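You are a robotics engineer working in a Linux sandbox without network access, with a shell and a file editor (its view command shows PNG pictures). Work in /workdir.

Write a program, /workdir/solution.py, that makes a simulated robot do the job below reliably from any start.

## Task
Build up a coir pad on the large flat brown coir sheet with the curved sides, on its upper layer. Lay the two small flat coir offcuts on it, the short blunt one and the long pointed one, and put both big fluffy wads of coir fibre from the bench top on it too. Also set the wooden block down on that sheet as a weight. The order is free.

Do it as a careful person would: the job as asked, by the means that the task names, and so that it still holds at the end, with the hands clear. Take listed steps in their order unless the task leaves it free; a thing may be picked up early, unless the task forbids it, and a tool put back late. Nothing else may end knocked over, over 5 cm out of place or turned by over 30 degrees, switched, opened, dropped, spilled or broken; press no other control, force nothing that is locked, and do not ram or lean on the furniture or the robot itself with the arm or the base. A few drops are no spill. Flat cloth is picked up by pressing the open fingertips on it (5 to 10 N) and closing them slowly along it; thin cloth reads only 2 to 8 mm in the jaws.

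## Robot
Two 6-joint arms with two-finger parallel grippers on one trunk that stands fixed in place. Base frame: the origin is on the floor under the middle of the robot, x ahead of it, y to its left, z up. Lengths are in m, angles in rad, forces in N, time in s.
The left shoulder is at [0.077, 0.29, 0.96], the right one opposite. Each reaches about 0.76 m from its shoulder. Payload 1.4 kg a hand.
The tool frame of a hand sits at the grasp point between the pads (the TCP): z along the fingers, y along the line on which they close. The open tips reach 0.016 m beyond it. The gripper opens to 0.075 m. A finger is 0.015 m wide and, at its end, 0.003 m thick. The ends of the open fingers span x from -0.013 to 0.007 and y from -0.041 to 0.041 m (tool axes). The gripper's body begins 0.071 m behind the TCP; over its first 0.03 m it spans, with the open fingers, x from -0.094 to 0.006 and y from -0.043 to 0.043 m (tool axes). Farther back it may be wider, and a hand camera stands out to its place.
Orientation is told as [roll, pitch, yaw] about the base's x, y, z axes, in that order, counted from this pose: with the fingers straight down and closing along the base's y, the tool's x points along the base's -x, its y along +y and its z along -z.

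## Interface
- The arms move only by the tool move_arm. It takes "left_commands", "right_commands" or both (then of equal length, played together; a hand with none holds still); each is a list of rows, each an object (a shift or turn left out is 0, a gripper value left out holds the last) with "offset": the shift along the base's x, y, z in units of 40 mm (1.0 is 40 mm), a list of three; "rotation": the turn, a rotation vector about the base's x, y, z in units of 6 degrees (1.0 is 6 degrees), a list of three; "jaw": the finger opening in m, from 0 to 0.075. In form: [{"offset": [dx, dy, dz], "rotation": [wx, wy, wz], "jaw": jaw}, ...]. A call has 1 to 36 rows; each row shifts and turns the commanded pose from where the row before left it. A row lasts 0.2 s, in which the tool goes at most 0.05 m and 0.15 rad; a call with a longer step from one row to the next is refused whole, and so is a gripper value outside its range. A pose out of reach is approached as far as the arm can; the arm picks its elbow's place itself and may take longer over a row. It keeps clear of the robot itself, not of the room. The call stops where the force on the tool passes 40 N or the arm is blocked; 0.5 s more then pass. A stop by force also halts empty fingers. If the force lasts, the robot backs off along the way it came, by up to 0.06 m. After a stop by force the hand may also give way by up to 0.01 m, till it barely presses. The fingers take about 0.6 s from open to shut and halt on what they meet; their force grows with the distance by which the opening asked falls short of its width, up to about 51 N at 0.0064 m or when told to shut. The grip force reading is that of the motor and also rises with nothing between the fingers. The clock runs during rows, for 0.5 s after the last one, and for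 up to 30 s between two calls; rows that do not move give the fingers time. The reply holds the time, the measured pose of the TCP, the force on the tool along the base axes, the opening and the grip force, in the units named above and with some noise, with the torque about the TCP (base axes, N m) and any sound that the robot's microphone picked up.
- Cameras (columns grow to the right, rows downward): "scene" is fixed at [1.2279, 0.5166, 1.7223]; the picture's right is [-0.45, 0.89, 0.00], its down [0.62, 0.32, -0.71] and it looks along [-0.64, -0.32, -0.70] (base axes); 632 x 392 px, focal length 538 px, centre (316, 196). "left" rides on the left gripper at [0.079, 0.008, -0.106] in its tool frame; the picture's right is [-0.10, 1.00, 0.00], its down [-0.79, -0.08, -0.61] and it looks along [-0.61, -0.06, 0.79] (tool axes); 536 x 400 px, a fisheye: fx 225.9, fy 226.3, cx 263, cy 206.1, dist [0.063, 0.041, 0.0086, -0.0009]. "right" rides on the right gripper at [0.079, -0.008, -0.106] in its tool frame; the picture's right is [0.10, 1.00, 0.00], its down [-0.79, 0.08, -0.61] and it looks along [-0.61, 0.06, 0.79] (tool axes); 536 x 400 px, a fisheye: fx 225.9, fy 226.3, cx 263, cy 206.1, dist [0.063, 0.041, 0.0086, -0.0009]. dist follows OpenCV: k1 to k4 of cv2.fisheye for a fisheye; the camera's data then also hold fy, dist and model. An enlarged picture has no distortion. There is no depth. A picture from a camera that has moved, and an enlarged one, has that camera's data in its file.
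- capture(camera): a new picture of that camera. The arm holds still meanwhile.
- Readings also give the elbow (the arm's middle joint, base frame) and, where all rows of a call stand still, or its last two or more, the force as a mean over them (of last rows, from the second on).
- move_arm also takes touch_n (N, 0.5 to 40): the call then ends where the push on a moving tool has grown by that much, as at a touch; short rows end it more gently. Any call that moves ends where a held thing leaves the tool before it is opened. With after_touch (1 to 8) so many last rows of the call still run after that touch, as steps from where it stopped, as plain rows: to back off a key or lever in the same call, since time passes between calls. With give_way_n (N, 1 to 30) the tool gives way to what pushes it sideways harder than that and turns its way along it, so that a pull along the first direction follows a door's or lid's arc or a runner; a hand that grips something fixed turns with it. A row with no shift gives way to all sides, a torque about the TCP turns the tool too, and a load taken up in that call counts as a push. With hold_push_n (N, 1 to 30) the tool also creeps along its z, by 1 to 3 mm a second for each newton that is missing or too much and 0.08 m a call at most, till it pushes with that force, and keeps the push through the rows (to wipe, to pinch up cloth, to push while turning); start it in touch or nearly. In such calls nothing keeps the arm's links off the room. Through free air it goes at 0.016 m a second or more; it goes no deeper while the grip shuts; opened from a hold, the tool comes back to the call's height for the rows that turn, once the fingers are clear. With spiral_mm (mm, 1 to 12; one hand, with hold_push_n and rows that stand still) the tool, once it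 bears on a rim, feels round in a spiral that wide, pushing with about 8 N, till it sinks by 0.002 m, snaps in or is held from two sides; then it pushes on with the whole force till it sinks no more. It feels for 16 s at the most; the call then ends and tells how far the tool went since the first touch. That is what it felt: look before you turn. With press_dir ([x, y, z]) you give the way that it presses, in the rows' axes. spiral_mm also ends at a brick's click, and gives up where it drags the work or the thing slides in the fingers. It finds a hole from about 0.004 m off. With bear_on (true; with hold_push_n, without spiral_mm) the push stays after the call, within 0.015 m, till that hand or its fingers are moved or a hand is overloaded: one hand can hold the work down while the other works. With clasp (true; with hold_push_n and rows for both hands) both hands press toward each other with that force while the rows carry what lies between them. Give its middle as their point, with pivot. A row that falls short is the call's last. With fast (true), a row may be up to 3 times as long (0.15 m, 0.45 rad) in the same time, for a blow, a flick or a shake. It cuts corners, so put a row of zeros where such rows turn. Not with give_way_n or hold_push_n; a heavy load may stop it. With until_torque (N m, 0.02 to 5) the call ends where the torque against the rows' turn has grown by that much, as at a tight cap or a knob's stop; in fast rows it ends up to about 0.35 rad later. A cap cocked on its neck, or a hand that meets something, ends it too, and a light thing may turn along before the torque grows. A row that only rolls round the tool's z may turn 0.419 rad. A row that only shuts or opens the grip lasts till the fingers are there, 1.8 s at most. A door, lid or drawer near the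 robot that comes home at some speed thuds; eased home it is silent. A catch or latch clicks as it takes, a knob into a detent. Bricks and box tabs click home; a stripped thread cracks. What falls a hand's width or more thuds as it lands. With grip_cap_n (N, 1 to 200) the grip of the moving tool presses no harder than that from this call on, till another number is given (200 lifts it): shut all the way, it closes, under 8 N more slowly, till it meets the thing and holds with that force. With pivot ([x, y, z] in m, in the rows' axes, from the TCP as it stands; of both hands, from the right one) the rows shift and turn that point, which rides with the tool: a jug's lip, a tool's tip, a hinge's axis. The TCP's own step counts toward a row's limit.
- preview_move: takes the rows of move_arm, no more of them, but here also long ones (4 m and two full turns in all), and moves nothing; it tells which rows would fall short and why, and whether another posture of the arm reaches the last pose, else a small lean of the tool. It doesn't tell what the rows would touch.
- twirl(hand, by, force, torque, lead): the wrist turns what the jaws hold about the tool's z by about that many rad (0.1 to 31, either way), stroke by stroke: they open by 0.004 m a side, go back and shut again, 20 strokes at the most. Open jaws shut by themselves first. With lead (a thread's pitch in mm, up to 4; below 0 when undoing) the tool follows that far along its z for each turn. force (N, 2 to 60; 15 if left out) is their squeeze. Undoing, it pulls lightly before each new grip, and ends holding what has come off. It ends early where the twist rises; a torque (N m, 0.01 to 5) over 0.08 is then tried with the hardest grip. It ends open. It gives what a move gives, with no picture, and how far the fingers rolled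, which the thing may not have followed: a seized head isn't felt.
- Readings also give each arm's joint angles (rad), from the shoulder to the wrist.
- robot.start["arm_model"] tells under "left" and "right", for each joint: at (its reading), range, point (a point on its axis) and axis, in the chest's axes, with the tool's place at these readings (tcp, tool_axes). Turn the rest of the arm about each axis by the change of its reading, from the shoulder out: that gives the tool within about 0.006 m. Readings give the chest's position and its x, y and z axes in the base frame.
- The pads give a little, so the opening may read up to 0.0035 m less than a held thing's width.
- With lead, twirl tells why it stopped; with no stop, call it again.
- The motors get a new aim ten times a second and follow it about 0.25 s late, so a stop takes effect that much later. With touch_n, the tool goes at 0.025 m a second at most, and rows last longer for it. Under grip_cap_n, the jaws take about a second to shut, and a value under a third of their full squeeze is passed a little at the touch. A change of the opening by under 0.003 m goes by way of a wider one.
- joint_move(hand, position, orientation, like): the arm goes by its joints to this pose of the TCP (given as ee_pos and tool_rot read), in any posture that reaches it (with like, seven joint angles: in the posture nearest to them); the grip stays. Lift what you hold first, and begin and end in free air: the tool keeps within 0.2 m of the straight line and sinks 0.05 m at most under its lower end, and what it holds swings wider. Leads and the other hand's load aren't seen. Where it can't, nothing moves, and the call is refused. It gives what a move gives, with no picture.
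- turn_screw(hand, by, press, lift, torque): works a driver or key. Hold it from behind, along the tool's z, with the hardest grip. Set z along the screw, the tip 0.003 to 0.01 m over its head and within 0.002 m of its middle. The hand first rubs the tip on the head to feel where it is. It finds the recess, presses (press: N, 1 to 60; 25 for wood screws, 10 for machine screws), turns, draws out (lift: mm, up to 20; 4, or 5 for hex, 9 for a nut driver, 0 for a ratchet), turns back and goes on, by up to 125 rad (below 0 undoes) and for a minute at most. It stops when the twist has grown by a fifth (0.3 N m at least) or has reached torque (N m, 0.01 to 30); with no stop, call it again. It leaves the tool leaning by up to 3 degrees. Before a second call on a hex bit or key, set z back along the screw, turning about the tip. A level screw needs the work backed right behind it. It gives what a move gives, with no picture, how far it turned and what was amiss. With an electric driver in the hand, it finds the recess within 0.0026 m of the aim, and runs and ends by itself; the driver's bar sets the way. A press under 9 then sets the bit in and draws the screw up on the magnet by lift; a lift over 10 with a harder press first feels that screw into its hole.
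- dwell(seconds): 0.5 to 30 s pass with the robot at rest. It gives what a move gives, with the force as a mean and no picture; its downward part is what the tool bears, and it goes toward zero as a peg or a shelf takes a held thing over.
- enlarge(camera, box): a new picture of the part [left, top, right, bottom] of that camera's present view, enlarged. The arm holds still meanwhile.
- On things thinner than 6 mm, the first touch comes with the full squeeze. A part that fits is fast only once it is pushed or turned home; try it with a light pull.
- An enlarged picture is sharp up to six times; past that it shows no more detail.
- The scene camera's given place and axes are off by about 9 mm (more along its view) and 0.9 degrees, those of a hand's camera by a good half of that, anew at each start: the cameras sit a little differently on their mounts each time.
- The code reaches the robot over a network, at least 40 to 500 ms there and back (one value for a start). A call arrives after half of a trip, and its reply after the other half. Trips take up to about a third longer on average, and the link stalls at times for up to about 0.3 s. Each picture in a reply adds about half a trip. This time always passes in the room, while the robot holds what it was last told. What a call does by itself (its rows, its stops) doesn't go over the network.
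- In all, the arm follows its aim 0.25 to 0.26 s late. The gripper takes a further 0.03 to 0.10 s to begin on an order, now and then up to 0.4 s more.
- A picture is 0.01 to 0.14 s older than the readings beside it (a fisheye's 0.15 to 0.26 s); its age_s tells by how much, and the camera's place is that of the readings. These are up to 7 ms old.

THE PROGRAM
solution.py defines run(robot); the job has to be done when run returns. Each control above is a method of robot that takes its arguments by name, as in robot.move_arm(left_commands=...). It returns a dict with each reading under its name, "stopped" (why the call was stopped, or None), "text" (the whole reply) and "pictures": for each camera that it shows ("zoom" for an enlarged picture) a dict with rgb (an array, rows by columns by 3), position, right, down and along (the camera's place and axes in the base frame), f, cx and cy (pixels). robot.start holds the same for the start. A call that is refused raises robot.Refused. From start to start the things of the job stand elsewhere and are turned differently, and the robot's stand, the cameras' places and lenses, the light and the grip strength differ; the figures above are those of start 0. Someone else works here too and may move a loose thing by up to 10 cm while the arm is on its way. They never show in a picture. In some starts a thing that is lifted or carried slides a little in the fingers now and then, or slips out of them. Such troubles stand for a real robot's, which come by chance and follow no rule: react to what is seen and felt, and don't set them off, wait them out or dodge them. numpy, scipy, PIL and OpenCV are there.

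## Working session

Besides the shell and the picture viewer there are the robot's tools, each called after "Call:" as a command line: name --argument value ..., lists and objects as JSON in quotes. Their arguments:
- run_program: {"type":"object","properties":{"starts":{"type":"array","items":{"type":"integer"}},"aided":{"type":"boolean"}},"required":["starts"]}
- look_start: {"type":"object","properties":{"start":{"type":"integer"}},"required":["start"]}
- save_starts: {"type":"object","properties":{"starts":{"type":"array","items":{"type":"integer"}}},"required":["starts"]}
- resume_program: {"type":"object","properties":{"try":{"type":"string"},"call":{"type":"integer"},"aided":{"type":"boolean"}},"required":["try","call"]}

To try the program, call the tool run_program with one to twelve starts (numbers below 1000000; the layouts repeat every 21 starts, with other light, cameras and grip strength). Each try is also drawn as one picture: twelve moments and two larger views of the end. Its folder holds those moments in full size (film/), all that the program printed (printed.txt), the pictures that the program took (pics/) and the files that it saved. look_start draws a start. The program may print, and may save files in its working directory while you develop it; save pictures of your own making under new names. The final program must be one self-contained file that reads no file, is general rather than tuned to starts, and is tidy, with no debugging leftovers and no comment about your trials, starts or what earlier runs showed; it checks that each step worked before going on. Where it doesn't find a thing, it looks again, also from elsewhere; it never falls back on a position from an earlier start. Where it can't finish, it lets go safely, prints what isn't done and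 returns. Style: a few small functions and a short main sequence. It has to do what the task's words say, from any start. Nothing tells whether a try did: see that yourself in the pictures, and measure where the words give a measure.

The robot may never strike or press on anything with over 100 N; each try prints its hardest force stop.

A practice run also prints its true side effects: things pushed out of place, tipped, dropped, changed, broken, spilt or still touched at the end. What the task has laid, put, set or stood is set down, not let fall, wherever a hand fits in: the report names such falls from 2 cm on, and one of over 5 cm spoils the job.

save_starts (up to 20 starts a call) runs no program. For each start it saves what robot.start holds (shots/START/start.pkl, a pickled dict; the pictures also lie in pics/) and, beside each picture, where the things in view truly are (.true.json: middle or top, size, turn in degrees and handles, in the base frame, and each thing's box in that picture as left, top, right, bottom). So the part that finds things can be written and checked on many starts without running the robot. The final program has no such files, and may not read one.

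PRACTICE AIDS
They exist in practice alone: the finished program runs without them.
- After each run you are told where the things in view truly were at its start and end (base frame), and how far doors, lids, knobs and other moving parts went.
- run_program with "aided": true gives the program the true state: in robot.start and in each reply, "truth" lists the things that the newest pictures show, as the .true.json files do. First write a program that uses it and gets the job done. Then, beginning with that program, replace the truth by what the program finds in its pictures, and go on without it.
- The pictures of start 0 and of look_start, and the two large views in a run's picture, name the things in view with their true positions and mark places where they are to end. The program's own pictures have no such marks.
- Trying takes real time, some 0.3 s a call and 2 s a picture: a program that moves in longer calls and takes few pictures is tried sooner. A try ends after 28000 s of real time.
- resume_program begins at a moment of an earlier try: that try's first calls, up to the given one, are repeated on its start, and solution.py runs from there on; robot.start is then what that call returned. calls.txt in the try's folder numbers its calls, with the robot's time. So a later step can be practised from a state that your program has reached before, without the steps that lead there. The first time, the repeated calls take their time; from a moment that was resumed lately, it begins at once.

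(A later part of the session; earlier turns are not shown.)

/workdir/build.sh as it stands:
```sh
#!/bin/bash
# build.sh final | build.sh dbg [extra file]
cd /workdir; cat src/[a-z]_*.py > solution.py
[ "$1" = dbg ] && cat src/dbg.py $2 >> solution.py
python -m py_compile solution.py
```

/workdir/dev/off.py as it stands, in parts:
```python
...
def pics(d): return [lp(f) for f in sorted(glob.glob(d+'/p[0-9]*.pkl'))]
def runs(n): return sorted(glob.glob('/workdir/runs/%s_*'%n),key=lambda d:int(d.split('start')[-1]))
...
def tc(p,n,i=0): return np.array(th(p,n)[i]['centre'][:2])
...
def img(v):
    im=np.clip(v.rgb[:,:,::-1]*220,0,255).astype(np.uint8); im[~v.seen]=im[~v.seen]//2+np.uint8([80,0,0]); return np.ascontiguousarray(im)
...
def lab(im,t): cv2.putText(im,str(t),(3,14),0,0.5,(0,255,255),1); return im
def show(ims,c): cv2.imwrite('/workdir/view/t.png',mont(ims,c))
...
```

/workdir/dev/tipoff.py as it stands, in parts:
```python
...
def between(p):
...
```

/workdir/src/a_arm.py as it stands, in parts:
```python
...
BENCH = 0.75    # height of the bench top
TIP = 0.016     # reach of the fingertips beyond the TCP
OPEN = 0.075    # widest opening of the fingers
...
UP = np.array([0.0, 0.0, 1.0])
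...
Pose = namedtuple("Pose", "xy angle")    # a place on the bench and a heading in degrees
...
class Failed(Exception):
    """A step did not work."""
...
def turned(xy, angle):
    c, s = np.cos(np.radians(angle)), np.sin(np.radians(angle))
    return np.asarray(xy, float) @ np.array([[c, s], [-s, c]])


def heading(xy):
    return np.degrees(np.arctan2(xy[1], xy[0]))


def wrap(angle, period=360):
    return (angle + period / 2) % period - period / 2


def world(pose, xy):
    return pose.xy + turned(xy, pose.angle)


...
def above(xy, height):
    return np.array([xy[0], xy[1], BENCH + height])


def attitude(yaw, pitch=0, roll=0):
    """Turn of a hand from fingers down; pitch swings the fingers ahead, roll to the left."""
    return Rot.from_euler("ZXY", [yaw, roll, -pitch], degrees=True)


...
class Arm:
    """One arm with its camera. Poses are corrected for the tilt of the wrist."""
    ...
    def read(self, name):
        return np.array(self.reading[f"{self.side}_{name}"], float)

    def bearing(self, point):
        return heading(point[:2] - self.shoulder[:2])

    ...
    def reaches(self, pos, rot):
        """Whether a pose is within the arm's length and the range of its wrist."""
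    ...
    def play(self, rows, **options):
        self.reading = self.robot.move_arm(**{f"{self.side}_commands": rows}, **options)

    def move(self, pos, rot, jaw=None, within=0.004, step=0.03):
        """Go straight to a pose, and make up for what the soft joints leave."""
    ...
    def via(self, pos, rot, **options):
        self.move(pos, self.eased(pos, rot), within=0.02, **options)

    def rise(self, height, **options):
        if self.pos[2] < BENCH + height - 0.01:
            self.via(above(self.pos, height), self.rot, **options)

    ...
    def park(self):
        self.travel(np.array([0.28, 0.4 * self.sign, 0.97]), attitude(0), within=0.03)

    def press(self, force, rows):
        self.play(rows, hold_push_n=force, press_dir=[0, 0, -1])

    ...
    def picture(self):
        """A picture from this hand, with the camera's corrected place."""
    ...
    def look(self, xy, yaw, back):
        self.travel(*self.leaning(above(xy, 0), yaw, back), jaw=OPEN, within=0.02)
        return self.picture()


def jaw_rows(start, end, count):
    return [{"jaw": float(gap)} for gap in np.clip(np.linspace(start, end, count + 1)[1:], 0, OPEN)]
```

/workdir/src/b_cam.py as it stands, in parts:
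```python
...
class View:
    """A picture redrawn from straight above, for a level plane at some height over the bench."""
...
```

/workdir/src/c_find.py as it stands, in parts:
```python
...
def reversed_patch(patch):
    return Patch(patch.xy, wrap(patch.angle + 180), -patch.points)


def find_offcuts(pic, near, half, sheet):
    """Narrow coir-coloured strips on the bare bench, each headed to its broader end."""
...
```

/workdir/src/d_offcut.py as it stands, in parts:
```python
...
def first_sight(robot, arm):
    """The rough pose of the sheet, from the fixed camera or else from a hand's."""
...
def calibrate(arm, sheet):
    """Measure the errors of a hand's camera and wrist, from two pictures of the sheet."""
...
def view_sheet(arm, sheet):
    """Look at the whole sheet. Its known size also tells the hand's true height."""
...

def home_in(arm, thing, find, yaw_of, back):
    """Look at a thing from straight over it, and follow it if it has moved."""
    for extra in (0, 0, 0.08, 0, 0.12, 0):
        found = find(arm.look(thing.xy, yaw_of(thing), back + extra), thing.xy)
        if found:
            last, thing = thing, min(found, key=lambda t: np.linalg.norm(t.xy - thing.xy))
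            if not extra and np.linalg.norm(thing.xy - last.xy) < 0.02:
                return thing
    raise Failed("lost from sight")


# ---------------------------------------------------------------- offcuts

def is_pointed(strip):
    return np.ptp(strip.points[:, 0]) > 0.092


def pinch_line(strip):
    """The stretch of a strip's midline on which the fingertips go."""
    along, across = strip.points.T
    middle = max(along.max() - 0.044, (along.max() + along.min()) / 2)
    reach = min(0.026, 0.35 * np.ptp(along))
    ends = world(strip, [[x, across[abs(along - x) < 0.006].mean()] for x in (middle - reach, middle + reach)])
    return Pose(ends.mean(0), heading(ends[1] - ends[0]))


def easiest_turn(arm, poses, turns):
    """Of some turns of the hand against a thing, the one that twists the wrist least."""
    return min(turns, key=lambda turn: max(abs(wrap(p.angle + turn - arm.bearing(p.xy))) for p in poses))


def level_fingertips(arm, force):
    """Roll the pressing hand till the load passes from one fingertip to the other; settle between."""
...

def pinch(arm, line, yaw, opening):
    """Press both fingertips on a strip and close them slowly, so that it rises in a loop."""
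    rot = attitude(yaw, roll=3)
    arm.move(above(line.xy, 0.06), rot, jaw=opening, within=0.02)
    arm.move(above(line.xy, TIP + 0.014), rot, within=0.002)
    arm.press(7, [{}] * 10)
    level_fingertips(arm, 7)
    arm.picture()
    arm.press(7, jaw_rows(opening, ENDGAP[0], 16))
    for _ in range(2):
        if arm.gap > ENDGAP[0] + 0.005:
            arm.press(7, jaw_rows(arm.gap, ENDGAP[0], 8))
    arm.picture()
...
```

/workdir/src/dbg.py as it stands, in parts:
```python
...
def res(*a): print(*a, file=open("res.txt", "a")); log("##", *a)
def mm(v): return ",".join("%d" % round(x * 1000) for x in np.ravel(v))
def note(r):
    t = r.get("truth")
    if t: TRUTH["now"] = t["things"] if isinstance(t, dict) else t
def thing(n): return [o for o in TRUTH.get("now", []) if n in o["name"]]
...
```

```bash
cd /workdir; python - <<'E'
s=open('src/d_offcut.py').read()
a=s.index('def pinch_line'); b=s.index('def easiest_turn')
s=s[:a]+'''def pinch_line(strip):
    """The stretch of a strip's midline on which the fingertips go."""
    along, across = strip.points.T
    middle = max(along.max() - 0.047, (along.max() + along.min()) / 2)
    reach = min(0.03, 0.35 * np.ptp(along))
    ends = world(strip, [[x, across[abs(along - x) < 0.006].mean()] for x in (middle - reach, middle + reach)])
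    return Pose(ends.mean(0), heading(ends[1] - ends[0]))


'''+s[b:]
a=s.index('def pinch(arm')
s=s[:a]+'''def pinch(arm, xy, yaw, opening, aside):
    """Press both fingertips on a strip and close them slowly, so that it rises in a loop."""
    rot = attitude(yaw, roll=3)
    xy = xy - turned([aside, 0], yaw) - turned([CREEP, 0], arm.bearing(xy))
    arm.move(above(xy, 0.06), rot, jaw=opening, within=0.02)
    arm.move(above(xy, TIP + 0.014), rot, within=0.002)
    arm.press(6, [{}] * 10)
    level_fingertips(arm, 6)
    arm.press(PUSH[0], [{}] * 5)
    dbg(arm, 0)
    arm.press(PUSH[0], jaw_rows(opening, 0.03, 14))
    dbg(arm, 1)
    for _ in range(3):
        if arm.gap > 0.005:
            arm.press(PUSH[0], jaw_rows(arm.gap, 0, 10))
    arm.play([{"jaw": 0}] * 2)
    dbg(arm, 2)
PUSH=[3]; CREEP=0.003


def spread(arm, xy, yaw, opening):
    """Lower a pinched strip on the sheet, and draw it flat again with the opening fingertips."""
    rot = attitude(yaw)
    arm.move(above(xy, TIP + 0.016), rot, step=0.012)
    arm.press(2, [{}] * 10)
    for _ in range(3):
        if arm.gap < opening - 0.005:
            arm.press(2, jaw_rows(arm.gap, opening, 14))
    arm.rise(0.06, step=0.012)


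'''
open('src/d_offcut.py','w').write(s)
E
cat > dev/x5.py <<'E'
OUT=[];NAME=['']
def dbg(arm,i):
    o=thing(NAME[0])[0]
    if i<2: arm.picture()
    OUT.append('p%d g%s h%s%s'%(_N[0],mm(arm.gap),mm(o['top_z']-BENCH),'!' if arm.reading['stopped'] else ''))
def run(robot):
    note(robot.start)
    L,arm=Arm(robot,'left'),Arm(robot,'right')
    L.park()
    sheet=first_sight(robot,arm); calibrate(arm,sheet); sheet,_=view_sheet(arm,sheet)
    P=np.array(thing('ply')[0]['centre'])
    strips=find_offcuts(arm.look(sheet.xy+[-0.07,-0.19],90,0.22),sheet.xy+[0,-0.2],0.3,sheet)
    rng=np.random.default_rng(int(robot.start['left_ee_pos'][0]*1e4))
    for n,strip in enumerate(sorted(strips,key=is_pointed)):
        NAME[0]=name='pointed' if is_pointed(strip) else 'narrow'
        place=Pose(world(sheet,[-0.005,-0.052]),sheet.angle-12) if is_pointed(strip) else Pose(world(sheet,[-0.135,0.014]),sheet.angle+90)
        for t in range(4):
            if name=='narrow' and abs(wrap(strip.angle-place.angle))>90: strip=reversed_patch(strip)
            turn=easiest_turn(arm,[pinch_line(strip),place],(90,-90)); yaw=wrap(strip.angle+turn)
            strip=home_in(arm,strip,lambda pic,xy:find_offcuts(pic,xy,0.16,sheet),lambda s:yaw,0.1)
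            if name=='narrow' and abs(wrap(strip.angle-place.angle))>90: strip=reversed_patch(strip)
            line=pinch_line(strip); turn=easiest_turn(arm,[line,place],(90,-90))
            op=min(OPEN,np.ptp(strip.points[:,0])-0.01); PUSH[0]=int(rng.choice([2,4])); aside=rng.choice([0.004,0.006]); OUT.clear()
            pinch(arm,line.xy,wrap(line.angle+turn),op,aside)
            h=0.08 if name=='pointed' else 0.055
            arm.rise(h,step=0.015)
            res(name[:4],round(line.angle+turn),'op',mm(op),'aside',mm(aside),'push',PUSH[0],'|',' | '.join(OUT),'|',arm.gap,'OK' if arm.gap>0.001 else 'miss')
            if arm.gap>0.001: break
        else: continue
        yaw=wrap(place.angle+turn)
        if not arm.reaches(above(place.xy,TIP),attitude(yaw)): res('   noreach')
        arm.via(above(world(place,[-0.02*(name=='pointed'),0]),h),attitude(yaw)); spread(arm,place.xy,yaw,op)
        o=thing(name)[0]; res('   end',mm(np.array(o['centre'])-P),' '.join(mm(np.array(q)-P) for q in o['own_corners']),o['top_z'],o['lies_open'],'ply',mm(np.array(thing('ply')[0]['centre'])-P),thing('ply')[0]['top_z'])
    view_sheet(arm,sheet)
E
./build.sh dbg dev/x5.py
```

```text
(no output)
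```

Call:
run_program --starts '[0,1,2,9,4,19]' --aided true

```text
start 0: the program ran to its end; ended at 220 s after 144 calls; force stops 0; side effects: none; picture: runs/023_start0/film.png
truly, at the start (base frame, m): narrow coir offcut middle [0.48, -0.25, 0.751], its own corners [[0.438, -0.246, 0.751], [0.45, -0.277, 0.751], [0.518, -0.253, 0.751], [0.514, -0.226, 0.751]], 100% lying open; pale coir ply middle [0.515, -0.029, 0.752], its own corners [[0.346, 0.035, 0.752], [0.349, -0.064, 0.752], [0.682, -0.126, 0.752], [0.687, 0.057, 0.752]], 100% lying open; pointed coir offcut middle [0.367, -0.182, 0.751], its own corners [[0.289, -0.184, 0.751], [0.289, -0.19, 0.751], [0.447, -0.183, 0.751], [0.442, -0.154, 0.751]], 100% lying open; coir wad middle [0.483, 0.163, 0.77]; coir wad middle [0.651, 0.182, 0.763]; wooden pressing block middle [0.641, 0.409, 0.77], turned -167.0 degrees; long coir sheet middle [0.525, -0.029, 0.751], its own corners [[0.326, 0.036, 0.751], [0.328, -0.064, 0.751], [0.722, -0.126, 0.751], [0.729, 0.054, 0.751]], 100% lying open
truly, at the end (base frame, m): narrow coir offcut middle [0.361, 0.007, 0.763], its own corners [[0.38, 0.036, 0.754], [0.346, 0.035, 0.753], [0.348, -0.009, 0.753], [0.375, -0.012, 0.753]], 73% lying open; pale coir ply middle [0.49, -0.013, 0.752], its own corners [[0.339, 0.085, 0.752], [0.32, -0.012, 0.752], [0.631, -0.145, 0.752], [0.677, 0.034, 0.752]], 100% lying open; pointed coir offcut middle [0.475, -0.072, 0.76], its own corners [[0.41, -0.044, 0.753], [0.407, -0.048, 0.753], [0.529, -0.108, 0.754], [0.542, -0.081, 0.753]], 100% lying open; coir wad middle [0.483, 0.163, 0.77]; coir wad middle [0.651, 0.182, 0.763]; wooden pressing block middle [0.641, 0.409, 0.77], turned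 -167.0 degrees; long coir sheet middle [0.5, -0.016, 0.751], its own corners [[0.319, 0.09, 0.75], [0.299, -0.008, 0.75], [0.67, -0.153, 0.751], [0.716, 0.021, 0.751]], 100% lying open; stapler arm middle [0.445, 0.598, 0.788], turned to -0.0 degrees (shut 0.0, open 5.0); black stapler middle [0.445, 0.6, 0.77], turned -82.0 degrees; plywood glue board middle [0.62, 0.585, 0.754], turned -90.0 degrees
truly, parts that move: stapler arm turns from 0 (shut) to 5 (open) degrees: -0 at the start, -0 to -0 on the way, -0 at the end

start 1: the program ran to its end; ended at 128 s after 76 calls; force stops 0; side effects: none; picture: runs/023_start1/film.png
truly, at the start (base frame, m): narrow coir offcut middle [0.43, -0.3, 0.751], its own corners [[0.388, -0.296, 0.751], [0.4, -0.327, 0.751], [0.468, -0.303, 0.751], [0.464, -0.276, 0.751]], 100% lying open; pale coir ply middle [0.465, -0.079, 0.752], its own corners [[0.296, -0.015, 0.752], [0.299, -0.114, 0.752], [0.632, -0.176, 0.752], [0.637, 0.007, 0.752]], 100% lying open; pointed coir offcut middle [0.317, -0.232, 0.751], its own corners [[0.239, -0.234, 0.751], [0.239, -0.24, 0.751], [0.397, -0.233, 0.751], [0.392, -0.204, 0.751]], 100% lying open; coir wad middle [0.433, 0.113, 0.77]; coir wad middle [0.601, 0.132, 0.763]; wooden pressing block middle [0.53, 0.337, 0.77], turned 116.0 degrees; long coir sheet middle [0.475, -0.079, 0.751], its own corners [[0.276, -0.014, 0.751], [0.278, -0.114, 0.751], [0.672, -0.176, 0.751], [0.679, 0.004, 0.751]], 100% lying open
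truly, at the end (base frame, m): narrow coir offcut middle [0.322, -0.047, 0.763], its own corners [[0.311, -0.075, 0.753], [0.343, -0.068, 0.754], [0.331, -0.022, 0.753], [0.304, -0.021, 0.756]], 85% lying open; pale coir ply middle [0.454, -0.072, 0.752], its own corners [[0.289, 0.001, 0.752], [0.286, -0.098, 0.752], [0.615, -0.18, 0.752], [0.631, 0.003, 0.752]], 100% lying open; pointed coir offcut middle [0.429, -0.111, 0.763], its own corners [[0.367, -0.082, 0.753], [0.364, -0.087, 0.753], [0.477, -0.143, 0.753], [0.488, -0.115, 0.753]], 100% lying open; coir wad middle [0.433, 0.113, 0.77]; coir wad middle [0.601, 0.132, 0.763]; wooden pressing block middle [0.53, 0.337, 0.77], turned 116.0 degrees; long coir sheet middle [0.464, -0.073, 0.751], its own corners [[0.269, 0.003, 0.751], [0.265, -0.097, 0.751], [0.655, -0.182, 0.751], [0.672, -0.002, 0.751]], 100% lying open; stapler arm middle [0.395, 0.548, 0.788], turned to -0.0 degrees (shut 0.0, open 5.0); black stapler middle [0.395, 0.55, 0.77], turned -82.0 degrees; plywood glue board middle [0.57, 0.535, 0.754], turned -90.0 degrees; wooden stirring stick middle [0.56, 0.635, 0.753], turned 2.0 degrees; sponge middle [0.806, -0.195, 0.766]
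truly, parts that move: stapler arm turns from 0 (shut) to 5 (open) degrees: -0 at the start, -0 to -0 on the way, -0 at the end

start 2: the program ran to its end; ended at 143 s after 78 calls; force stops 0; side effects: none; picture: runs/023_start2/film.png
truly, at the start (base frame, m): narrow coir offcut middle [0.38, -0.25, 0.751], its own corners [[0.338, -0.245, 0.751], [0.35, -0.277, 0.751], [0.418, -0.253, 0.751], [0.414, -0.226, 0.751]], 100% lying open; pale coir ply middle [0.415, -0.029, 0.752], its own corners [[0.246, 0.035, 0.752], [0.249, -0.064, 0.752], [0.582, -0.126, 0.752], [0.587, 0.057, 0.752]], 100% lying open; pointed coir offcut middle [0.267, -0.182, 0.751], its own corners [[0.189, -0.184, 0.751], [0.189, -0.19, 0.751], [0.347, -0.183, 0.751], [0.342, -0.154, 0.751]], 100% lying open; coir wad middle [0.383, 0.163, 0.77]; coir wad middle [0.551, 0.182, 0.763]; wooden pressing block middle [0.453, 0.349, 0.77], turned 103.0 degrees; long coir sheet middle [0.425, -0.029, 0.751], its own corners [[0.226, 0.036, 0.751], [0.228, -0.064, 0.751], [0.622, -0.126, 0.751], [0.629, 0.054, 0.751]], 100% lying open
truly, at the end (base frame, m): narrow coir offcut middle [0.267, 0.001, 0.762], its own corners [[0.255, -0.03, 0.753], [0.288, -0.023, 0.754], [0.276, 0.029, 0.753], [0.249, 0.029, 0.754]], 89% lying open; pale coir ply middle [0.401, -0.024, 0.752], its own corners [[0.236, 0.047, 0.752], [0.234, -0.051, 0.752], [0.563, -0.13, 0.752], [0.578, 0.054, 0.752]], 100% lying open; pointed coir offcut middle [0.378, -0.067, 0.765], its own corners [[0.319, -0.036, 0.753], [0.316, -0.041, 0.753], [0.423, -0.097, 0.753], [0.433, -0.069, 0.753]], 93% lying open; coir wad middle [0.383, 0.163, 0.77]; coir wad middle [0.551, 0.182, 0.763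]; wooden pressing block middle [0.453, 0.349, 0.77], turned 103.0 degrees; long coir sheet middle [0.412, -0.025, 0.751], its own corners [[0.216, 0.049, 0.751], [0.213, -0.051, 0.75], [0.603, -0.132, 0.751], [0.619, 0.048, 0.751]], 100% lying open; stapler arm middle [0.345, 0.598, 0.788], turned to -0.0 degrees (shut 0.0, open 5.0); black stapler middle [0.345, 0.6, 0.77], turned -82.0 degrees; plywood glue board middle [0.52, 0.585, 0.754], turned -90.0 degrees; wooden stirring stick middle [0.51, 0.685, 0.753], turned 2.0 degrees
truly, parts that move: stapler arm turns from 0 (shut) to 5 (open) degrees: -0 at the start, -0 to -0 on the way, -0 at the end

start 9: the program ran to its end; ended at 140 s after 79 calls; force stops 0; side effects: none; picture: runs/023_start9/film.png
truly, at the start (base frame, m): narrow coir offcut middle [0.43, -0.35, 0.751], its own corners [[0.388, -0.346, 0.751], [0.4, -0.377, 0.751], [0.468, -0.353, 0.751], [0.464, -0.326, 0.751]], 100% lying open; pale coir ply middle [0.465, -0.129, 0.752], its own corners [[0.296, -0.065, 0.752], [0.299, -0.164, 0.752], [0.632, -0.226, 0.752], [0.637, -0.043, 0.752]], 100% lying open; pointed coir offcut middle [0.317, -0.282, 0.751], its own corners [[0.239, -0.284, 0.751], [0.239, -0.29, 0.751], [0.397, -0.283, 0.751], [0.392, -0.254, 0.751]], 100% lying open; coir wad middle [0.433, 0.063, 0.77]; coir wad middle [0.601, 0.082, 0.763]; wooden pressing block middle [0.737, 0.218, 0.77], turned -137.0 degrees; long coir sheet middle [0.475, -0.129, 0.751], its own corners [[0.276, -0.064, 0.751], [0.278, -0.164, 0.751], [0.672, -0.226, 0.751], [0.679, -0.046, 0.751]], 100% lying open
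truly, at the end (base frame, m): narrow coir offcut middle [0.317, -0.097, 0.761], its own corners [[0.303, -0.128, 0.753], [0.336, -0.125, 0.753], [0.328, -0.069, 0.753], [0.301, -0.068, 0.755]], 99% lying open; pale coir ply middle [0.445, -0.126, 0.752], its own corners [[0.279, -0.056, 0.752], [0.278, -0.155, 0.752], [0.608, -0.23, 0.752], [0.621, -0.046, 0.752]], 100% lying open; pointed coir offcut middle [0.432, -0.166, 0.764], its own corners [[0.371, -0.137, 0.753], [0.368, -0.141, 0.753], [0.479, -0.196, 0.753], [0.487, -0.167, 0.753]], 96% lying open; coir wad middle [0.433, 0.063, 0.77]; coir wad middle [0.601, 0.082, 0.763]; wooden pressing block middle [0.737, 0.218, 0.77], turned -137.0 degrees; long coir sheet middle [0.456, -0.126, 0.751], its own corners [[0.259, -0.054, 0.75], [0.257, -0.154, 0.75], [0.648, -0.231, 0.751], [0.662, -0.051, 0.751]], 100% lying open; stapler arm middle [0.395, 0.498, 0.788], turned to -0.0 degrees (shut 0.0, open 5.0); black stapler middle [0.395, 0.5, 0.77], turned -82.0 degrees; plywood glue board middle [0.57, 0.485, 0.754], turned -90.0 degrees; wooden stirring stick middle [0.56, 0.585, 0.753], turned 2.0 degrees; kitchen scale middle [0.48, 0.71, 0.759], turned 90.0 degrees
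truly, parts that move: stapler arm turns from 0 (shut) to 5 (open) degrees: -0 at the start, -0 to -0 on the way, -0 at the end

start 4: the program ran to its end; ended at 193 s after 113 calls; force stops 0; side effects: none; picture: runs/023_start4/film.png
truly, at the start (base frame, m): narrow coir offcut middle [0.38, -0.25, 0.751], its own corners [[0.338, -0.246, 0.751], [0.35, -0.277, 0.751], [0.418, -0.253, 0.751], [0.414, -0.226, 0.751]], 100% lying open; pale coir ply middle [0.415, -0.029, 0.752], its own corners [[0.246, 0.035, 0.752], [0.249, -0.064, 0.752], [0.582, -0.126, 0.752], [0.587, 0.057, 0.752]], 100% lying open; pointed coir offcut middle [0.267, -0.182, 0.751], its own corners [[0.189, -0.184, 0.751], [0.189, -0.19, 0.751], [0.347, -0.183, 0.751], [0.342, -0.154, 0.751]], 100% lying open; coir wad middle [0.383, 0.163, 0.77]; coir wad middle [0.551, 0.182, 0.763]; wooden pressing block middle [0.405, 0.329, 0.77], turned -95.0 degrees; long coir sheet middle [0.425, -0.029, 0.751], its own corners [[0.226, 0.036, 0.751], [0.228, -0.064, 0.751], [0.622, -0.126, 0.751], [0.629, 0.054, 0.751]], 100% lying open
truly, at the end (base frame, m): narrow coir offcut middle [0.284, 0.009, 0.758], its own corners [[0.28, 0.049, 0.753], [0.253, 0.029, 0.756], [0.284, -0.027, 0.753], [0.311, -0.02, 0.753]], 100% lying open; pale coir ply middle [0.392, -0.014, 0.752], its own corners [[0.235, 0.074, 0.752], [0.223, -0.024, 0.752], [0.542, -0.136, 0.752], [0.576, 0.045, 0.752]], 100% lying open; pointed coir offcut middle [0.375, -0.07, 0.763], its own corners [[0.314, -0.041, 0.753], [0.311, -0.045, 0.753], [0.422, -0.1, 0.753], [0.432, -0.072, 0.753]], 99% lying open; coir wad middle [0.383, 0.163, 0.77]; coir wad middle [0.551, 0.182, 0.763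]; wooden pressing block middle [0.405, 0.329, 0.77], turned -95.0 degrees; long coir sheet middle [0.402, -0.016, 0.751], its own corners [[0.216, 0.079, 0.75], [0.202, -0.021, 0.75], [0.582, -0.142, 0.751], [0.616, 0.035, 0.751]], 100% lying open; stapler arm middle [0.345, 0.598, 0.788], turned to -0.0 degrees (shut 0.0, open 5.0); black stapler middle [0.345, 0.6, 0.77], turned -82.0 degrees; plywood glue board middle [0.52, 0.585, 0.754], turned -90.0 degrees; sponge middle [0.752, -0.145, 0.766]; wooden stirring stick middle [0.51, 0.685, 0.753], turned 2.0 degrees
truly, parts that move: stapler arm turns from 0 (shut) to 5 (open) degrees: -0 at the start, -0 to -0 on the way, -0 at the end

start 19: the program ran to its end; ended at 136 s after 82 calls; force stops 0; side effects: none; picture: runs/023_start19/film.png
truly, at the start (base frame, m): narrow coir offcut middle [0.48, -0.3, 0.751], its own corners [[0.438, -0.296, 0.751], [0.45, -0.327, 0.751], [0.518, -0.303, 0.751], [0.514, -0.276, 0.751]], 100% lying open; pale coir ply middle [0.515, -0.079, 0.752], its own corners [[0.346, -0.015, 0.752], [0.349, -0.114, 0.752], [0.682, -0.176, 0.752], [0.687, 0.007, 0.752]], 100% lying open; pointed coir offcut middle [0.367, -0.232, 0.751], its own corners [[0.289, -0.234, 0.751], [0.289, -0.24, 0.751], [0.447, -0.233, 0.751], [0.442, -0.204, 0.751]], 100% lying open; coir wad middle [0.483, 0.113, 0.77]; coir wad middle [0.651, 0.132, 0.763]; wooden pressing block middle [0.558, 0.373, 0.77], turned 89.0 degrees; long coir sheet middle [0.525, -0.079, 0.751], its own corners [[0.326, -0.014, 0.751], [0.328, -0.114, 0.751], [0.722, -0.176, 0.751], [0.729, 0.004, 0.751]], 100% lying open; stapler arm middle [0.445, 0.548, 0.788], turned to -0.0 degrees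 (shut 0.0, open 5.0); black stapler middle [0.445, 0.55, 0.77], turned -82.0 degrees
truly, at the end (base frame, m): narrow coir offcut middle [0.37, -0.043, 0.763], its own corners [[0.354, -0.069, 0.753], [0.388, -0.067, 0.753], [0.381, -0.019, 0.753], [0.354, -0.018, 0.754]], 87% lying open; pale coir ply middle [0.494, -0.065, 0.752], its own corners [[0.334, 0.019, 0.752], [0.324, -0.08, 0.752], [0.647, -0.182, 0.752], [0.675, -0.001, 0.752]], 100% lying open; pointed coir offcut middle [0.487, -0.118, 0.763], its own corners [[0.427, -0.087, 0.753], [0.424, -0.092, 0.753], [0.535, -0.147, 0.753], [0.543, -0.118, 0.753]], 98% lying open; coir wad middle [0.483, 0.113, 0.77]; coir wad middle [0.651, 0.132, 0.763]; wooden pressing block middle [0.558, 0.373, 0.77], turned 89.0 degrees; long coir sheet middle [0.504, -0.067, 0.751], its own corners [[0.314, 0.022, 0.75], [0.304, -0.078, 0.75], [0.687, -0.187, 0.751], [0.716, -0.009, 0.751]], 100% lying open; stapler arm middle [0.445, 0.548, 0.788], turned to -0.0 degrees (shut 0.0, open 5.0); black stapler middle [0.445, 0.55, 0.77], turned -82.0 degrees; sponge middle [0.8, -0.163, 0.766]; plywood glue board middle [0.62, 0.535, 0.754], turned -90.0 degrees
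truly, parts that move: stapler arm turns from 0 (shut) to 5 (open) degrees: -0 at the start, -0 to -0 on the way, -0 at the end
```

```bash
cd /workdir; tail -n 20 runs/023_*/res.txt
```

```text
==> runs/023_start0/res.txt <==
narr -73 op 65 aside 6 push 2 | p6 g65 h1 | p7 g29 h2 | p7 g2 h2 | 0.0 miss
narr -48 op 66 aside 4 push 2 | p10 g66 h1 | p11 g30 h1 | p11 g0 h2 | 0.0 miss
narr 79 op 66 aside 4 push 2 | p14 g66 h1 | p15 g28 h25 | p15 g3 h28 | 0.0032 OK
   end -134,26,11 -119,56,2 -153,52,1 -146,8,1 -118,8,1 0.778 0.78 ply -5,18,0 0.752
poin 104 op 75 aside 6 push 2 | p17 g75 h2 | p18 g32 h28 | p18 g3 h29 | 0.0028 OK
   noreach
   end -40,-43,8 -105,-15,1 -108,-19,1 14,-79,2 27,-52,1 0.782 1.0 ply -25,16,0 0.752

==> runs/023_start1/res.txt <==
narr -75 op 65 aside 6 push 4 | p6 g65 h1 | p7 g29 h24 | p7 g3 h25 | 0.0032 OK
   end -136,29,11 -145,0,1 -113,8,4 -127,54,1 -154,55,2 0.779 0.89 ply -2,6,0 0.752
poin 102 op 75 aside 6 push 2 | p9 g75 h2 | p10 g33 h28 | p10 g4 h30 | 0.0036 OK
   end -36,-32,11 -98,-3,1 -101,-8,1 12,-64,1 23,-36,1 0.789 1.0 ply -11,7,0 0.752

==> runs/023_start19/res.txt <==
narr -72 op 64 aside 4 push 2 | p6 g64 h1 | p7 g30 h22 | p7 g3 h25 | 0.0032 OK
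   end -129,28,11 -143,1,1 -110,4,1 -118,52,1 -145,53,2 0.78 0.92 ply -3,12,0 0.752
poin 104 op 75 aside 6 push 2 | p9 g75 h2 | p10 g33 h29 | p10 g3 h36 | 0.0028 OK
   noreach
   end -28,-39,11 -88,-8,1 -91,-13,1 20,-68,1 28,-39,1 0.789 0.98 ply -21,14,0 0.752

==> runs/023_start2/res.txt <==
narr -75 op 66 aside 4 push 2 | p6 g66 h1 | p7 g30 h24 | p7 g4 h26 | 0.0036 OK
   end -138,26,10 -149,-6,1 -116,2,2 -129,53,1 -156,53,2 0.776 1.0 ply -1,4,0 0.752
poin 102 op 75 aside 4 push 4 | p9 g75 h2 | p10 g33 h31 | p10 g3 h35 | 0.0027 OK
   end -37,-38,13 -96,-7,1 -99,-12,1 8,-68,1 18,-40,1 0.791 0.93 ply -14,5,0 0.752

==> runs/023_start4/res.txt <==
narr -74 op 63 aside 4 push 2 | p6 g63 h1 | p7 g33 h1 | p7 g2 h2 | 0.0 miss
narr 55 op 64 aside 6 push 4 | p10 g64 h1 | p11 g30 h2 | p11 g1 h9 | 0.0012 OK
   end -114,30,6 -120,70,1 -145,49,4 -112,-6,1 -85,2,1 0.768 1.0 ply -4,13,0 0.752
poin 103 op 75 aside 4 push 2 | p13 g75 h2 | p14 g30 h28 | p14 g3 h33 | 0.0031 OK
   end -40,-41,11 -101,-12,1 -104,-16,1 7,-71,1 17,-43,1 0.789 0.99 ply -23,15,0 0.752

==> runs/023_start9/res.txt <==
narr -74 op 65 aside 6 push 2 | p6 g65 h1 | p7 g30 h22 | p7 g3 h25 | 0.0032 OK
   end -132,26,9 -146,-5,1 -113,-2,1 -121,54,1 -148,55,2 0.776 0.99 ply -1,1,0 0.752
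poin 103 op 75 aside 6 push 2 | p9 g75 h2 | p10 g30 h31 | p10 g3 h36 | 0.0029 OK
   end -33,-37,12 -94,-8,1 -97,-12,1 14,-67,1 22,-38,1 0.79 0.96 ply -20,3,0 0.752
```

```bash
cd /workdir/dev; grep -hE "spread" ../runs/023_start9/log.txt ../runs/023_start19/log.txt | cut -d' ' -f2- | sed 's/_play2<//' | cut -c1-170; python - <<'E'
from tipoff import *
ims=[]
for d in runs('023'):
    P=pics(d)
    for l in open(d+'/res.txt'):
        if '|' in l:
            n=int(l.split('|')[1].split()[0][1:]); a,b=between(P[n-1]),between(P[n])
            print(d[-7:],a[:,0].round(1),a[1,1].round(),'->',b[:,0].round(),b[1,1].round(),l.strip()[:90])
            if 'narr' in l:
              for p in P[n-1:n+1]: ims.append(lab(np.ascontiguousarray(cv2.resize(p['rgb'][130:240,180:360,::-1],None,fx=1.5,fy=1.5,interpolation=cv2.INTER_CUBIC)),p['file'][-16:-4]))
show(ims,4); import shutil; shutil.copy('../view/t.png','../view/t1.png')
show([img(View(pics(d)[-1],tc(pics(d)[-1],'ply'),0.22,0.0012)) for d in runs('023')],3)
E
```

```text
move<spread 3 t 76.1 331,-113,783 [-0.6  0.1 -0.1] F [-2.2, -3.0, 1.5] M [0.06, 0.06, -0.02] g 0.0032 30.6  
press<spread 10 t 78.8 332,-112,769 [-0.5  0.1 -0.2] F [0.6, -0.8, 3.6] M [-0.01, 0.05, -0.03] g 0.0032 31.1  
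press<spread 14 t 82.6 332,-112,768 [-0.1  0.  -0.2] F [1.2, -0.2, 6.5] M [0.16, -0.07, -0.04] g 0.0641 0.2  
move<spread 5 t 125.3 455,-178,784 [77.2  0.7 -0.3] F [-4.9, -1.7, 0.1] M [0.0, 0.04, 0.01] g 0.0029 50.0  
move<spread 1 t 126.3 460,-180,782 [77.4 -0.1  0.2] F [-5.8, -1.6, 0.1] M [0.02, 0.01, 0.03] g 0.0029 49.8  
press<spread 10 t 129.0 462,-180,769 [77.5 -0.3 -0. ] F [-1.4, 0.2, 3.8] M [0.07, 0.09, 0.06] g 0.0029 50.1  
press<spread 14 t 133.0 476,-181,771 [77.6 -3.8 -0. ] F [0.2, 0.1, 6.8] M [0.08, 0.16, -0.02] g 0.0745 0.2  
move<spread 3 t 65.3 387,-70,784 [ 1.8 -0.6 -0.3] F [-5.1, -3.8, 0.8] M [0.02, -0.01, 0.03] g 0.0032 19.6  
press<spread 10 t 68.0 389,-68,772 [ 1.8 -0.4 -0.5] F [-0.3, -1.6, 3.8] M [0.0, -0.07, -0.03] g 0.0032 19.4  
press<spread 14 t 81.0 388,-70,772 [ 2.  -0.5  0. ] F [-2.7, -3.2, 4.4] M [0.15, -0.04, -0.04] g 0.0643 0.0  
move<spread 5 t 121.8 515,-127,782 [79.4  0.1 -0.6] F [-8.1, -3.6, 0.9] M [0.0, 0.03, 0.08] g 0.0029 55.1  
move<spread 1 t 122.7 519,-131,781 [79.2 -0.1 -0.3] F [-4.9, -1.4, 0.7] M [0.03, 0.02, -0.02] g 0.0028 55.1  
press<spread 10 t 125.3 521,-130,772 [79.2 -0.4 -0.6] F [-2.9, -0.8, 4.2] M [0.04, 0.04, 0.03] g 0.0028 55.2  
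press<spread 14 t 129.3 531,-133,773 [78.9 -3.  -0.3] F [-2.4, -0.9, 4.8] M [0.02, 0.11, -0.02] g 0.0749 0.2  
_start0 [3.8 3.3 3.1] 26.0 -> [-1. -6. -9.] 32.0 narr -73 op 65 aside 6 push 2 | p6 g65 h1 | p7 g29 h2 | p7 g2 h2 | 0.0 miss
_start0 [6.7 6.2 6.6] 26.0 -> [ 2. -3. -4.] 31.0 narr -48 op 66 aside 4 push 2 | p10 g66 h1 | p11 g30 h1 | p11 g0 h2 | 0.0 miss
_start0 [8.3 7.5 7.3] 27.0 -> [21. 19. 11.] 36.0 narr 79 op 66 aside 4 push 2 | p14 g66 h1 | p15 g28 h25 | p15 g3 h28 | 0.0032 OK
_start0 [ 9.8  9.2 10.4] 26.0 -> [13. 27. 21.] 18.0 poin 104 op 75 aside 6 push 2 | p17 g75 h2 | p18 g32 h28 | p18 g3 h29 | 0.0028 OK
_start1 [6.9 6.6 6.4] 25.0 -> [ 8. 16.  9.] 34.0 narr -75 op 65 aside 6 push 4 | p6 g65 h1 | p7 g29 h24 | p7 g3 h25 | 0.0032 OK
_start1 [ 9.4  8.8 10.3] 27.0 -> [11. 24. 21.] 25.0 poin 102 op 75 aside 6 push 2 | p9 g75 h2 | p10 g33 h28 | p10 g4 h30 | 0.0036 OK
_start2 [3.7 3.8 4.1] 25.0 -> [ 4. 10.  7.] 36.0 narr -75 op 66 aside 4 push 2 | p6 g66 h1 | p7 g30 h24 | p7 g4 h26 | 0.0036 OK
_start2 [6.8 6.4 7.8] 26.0 -> [ 9. 21. 18.] 31.0 poin 102 op 75 aside 4 push 4 | p9 g75 h2 | p10 g33 h31 | p10 g3 h35 | 0.0027 OK
_start4 [5.5 5.3 5.2] 25.0 -> [ 2. -5. -5.] 32.0 narr -74 op 63 aside 4 push 2 | p6 g63 h1 | p7 g33 h1 | p7 g2 h2 | 0.0 miss
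_start4 [14.9 15.7 15. ] 25.0 -> [22. 23. 19.] 27.0 narr 55 op 64 aside 6 push 4 | p10 g64 h1 | p11 g30 h2 | p11 g1 h9 | 0.0012 OK
_start4 [4.5 4.2 5.5] 26.0 -> [ 5. 18. 20.] 34.0 poin 103 op 75 aside 4 push 2 | p13 g75 h2 | p14 g30 h28 | p14 g3 h33 | 0.0031 OK
_start9 [7.8 7.4 7.3] 25.0 -> [ 9. 16. 19.] 38.0 narr -74 op 65 aside 6 push 2 | p6 g65 h1 | p7 g30 h22 | p7 g3 h25 | 0.0032 OK
_start9 [8.8 8.2 8.9] 26.0 -> [12. 23. 20.] 27.0 poin 103 op 75 aside 6 push 2 | p9 g75 h2 | p10 g30 h31 | p10 g3 h36 | 0.0029 OK
start19 [6.7 6.5 6.5] 25.0 -> [ 7. 16. 18.] 40.0 narr -72 op 64 aside 4 push 2 | p6 g64 h1 | p7 g30 h22 | p7 g3 h25 | 0.0032 OK
start19 [7.  6.1 6.5] 26.0 -> [ 8. 20. 13.] 32.0 poin 104 op 75 aside 6 push 2 | p9 g75 h2 | p10 g33 h29 | p10 g3 h36 | 0.0028 OK
```

View /workdir/view/t1.png

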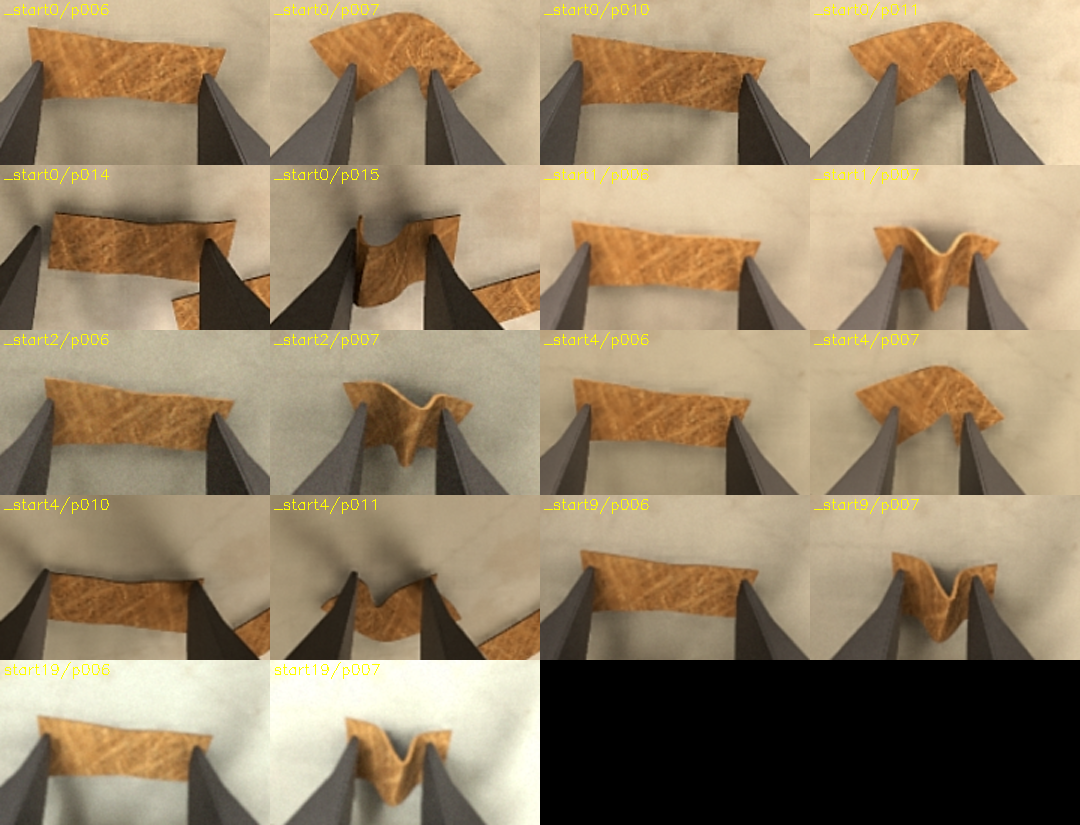

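View /workdir/view/t.png

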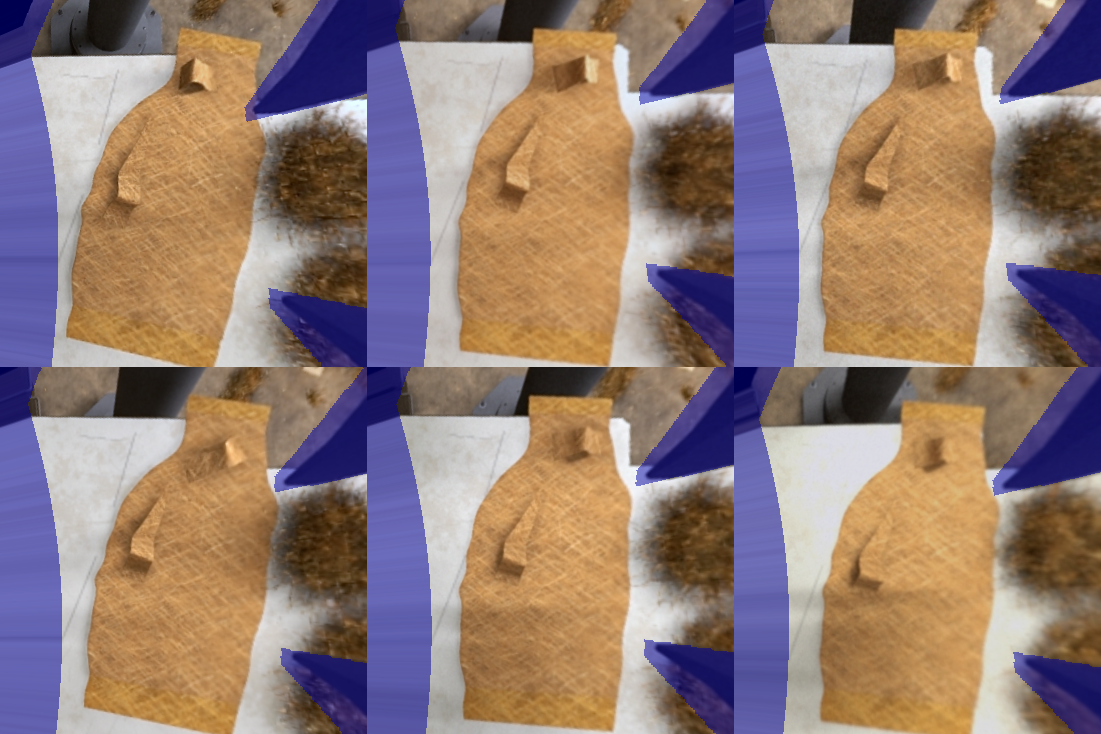

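```bash
cd /workdir; python - <<'E'
s=open('src/d_offcut.py').read()
a=s.index('def home_in'); b=s.index('# ---------------------------------------------------------------- offcuts')
s=s[:a]+'''def home_in(arm, thing, find, yaw_of, back):
    """Look at a thing from straight over it, and follow it if it has moved."""
    for extra in (0, 0, 0.08, 0, 0, 0.12, 0, 0):
        yaw = yaw_of(thing)
        found = find(arm.look(thing.xy, yaw, back + extra), thing.xy)
        if found:
            last, thing = thing, min(found, key=lambda t: np.linalg.norm(t.xy - thing.xy))
            if not extra and np.linalg.norm(thing.xy - last.xy) < 0.025 and abs(wrap(yaw_of(thing) - yaw)) < 30:
                return thing
    raise Failed("lost from sight")


'''+s[b:]
a=s.index('def pinch(arm')
s=s[:a]+'''def stroke(arm, gap):
    """Move the lightly pressing fingertips slowly to an opening."""
    for _ in range(3):
        if abs(arm.gap - gap) > 0.005:
            arm.press(3, jaw_rows(arm.gap, gap, int(abs(arm.gap - gap) / 0.0025)))


def pinch(arm, xy, yaw, opening, aside):
    """Crease a strip between widely set fingertips, draw it flat again, and pinch up the crease."""
    rot = attitude(yaw, roll=3)
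    xy = xy - turned([aside, 0], yaw) - turned([CREEP, 0], arm.bearing(xy))
    arm.move(above(xy, 0.06), rot, jaw=opening, within=0.02)
    arm.move(above(xy, TIP + 0.014), rot, within=0.002)
    arm.press(6, [{}] * 10)
    level_fingertips(arm, 6)
    arm.press(3, [{}] * 5)
    dbg(arm, 0)
    stroke(arm, 0.03)
    dbg(arm, 2)
    stroke(arm, opening - 0.004)
    pos, rot = arm.pos, arm.rot
    arm.move(pos + UP * 0.012, rot, step=0.006)
    dbg(arm, 2)
    arm.play(jaw_rows(arm.gap, SMALL[0], 3))
    arm.press(3, [{}] * 12)
    dbg(arm, 0)
    stroke(arm, 0)
    arm.play([{"jaw": 0}] * 2)
    dbg(arm, 0)
SMALL=[0.036]; CREEP=0.003


'''
open('src/d_offcut.py','w').write(s)
s=open('dev/x5.py').read()
s=s.replace("""            if name=='narrow' and abs(wrap(strip.angle-place.angle))>90: strip=reversed_patch(strip)
            turn=easiest_turn(arm,[pinch_line(strip),place],(90,-90)); yaw=wrap(strip.angle+turn)
            strip=home_in(arm,strip,lambda pic,xy:find_offcuts(pic,xy,0.16,sheet),lambda s:yaw,0.1)
            if name=='narrow' and abs(wrap(strip.angle-place.angle))>90: strip=reversed_patch(strip)
            line=pinch_line(strip); turn=easiest_turn(arm,[line,place],(90,-90))
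""","""            turn_of=lambda s:easiest_turn(arm,[pinch_line(s)]+[place]*(name=='pointed'),(90,-90))
            strip=home_in(arm,strip,lambda pic,xy:find_offcuts(pic,xy,0.16,sheet),lambda s:wrap(s.angle+turn_of(s)),0.085)
            line=pinch_line(strip); turn=turn_of(strip)
""")
s=s.replace("PUSH[0]=int(rng.choice([2,4])); aside=rng.choice([0.004,0.006])","SMALL[0]=rng.choice([0.028,0.036]); aside=0.007").replace("'push',PUSH[0]","'small',SMALL[0]")
s=s.replace("yaw=wrap(place.angle+turn)\n","yaw=wrap(place.angle+(turn if name=='pointed' else -90))\n")
s=s.replace("spread(arm,place.xy,yaw,op)","arm.move(above(place.xy,0.03),attitude(yaw),step=0.012); arm.play(jaw_rows(0,0.04,8)); arm.rise(0.07)")
open('dev/x5.py','w').write(s)
E
./build.sh dbg dev/x5.py
```

```text
(no output)
```

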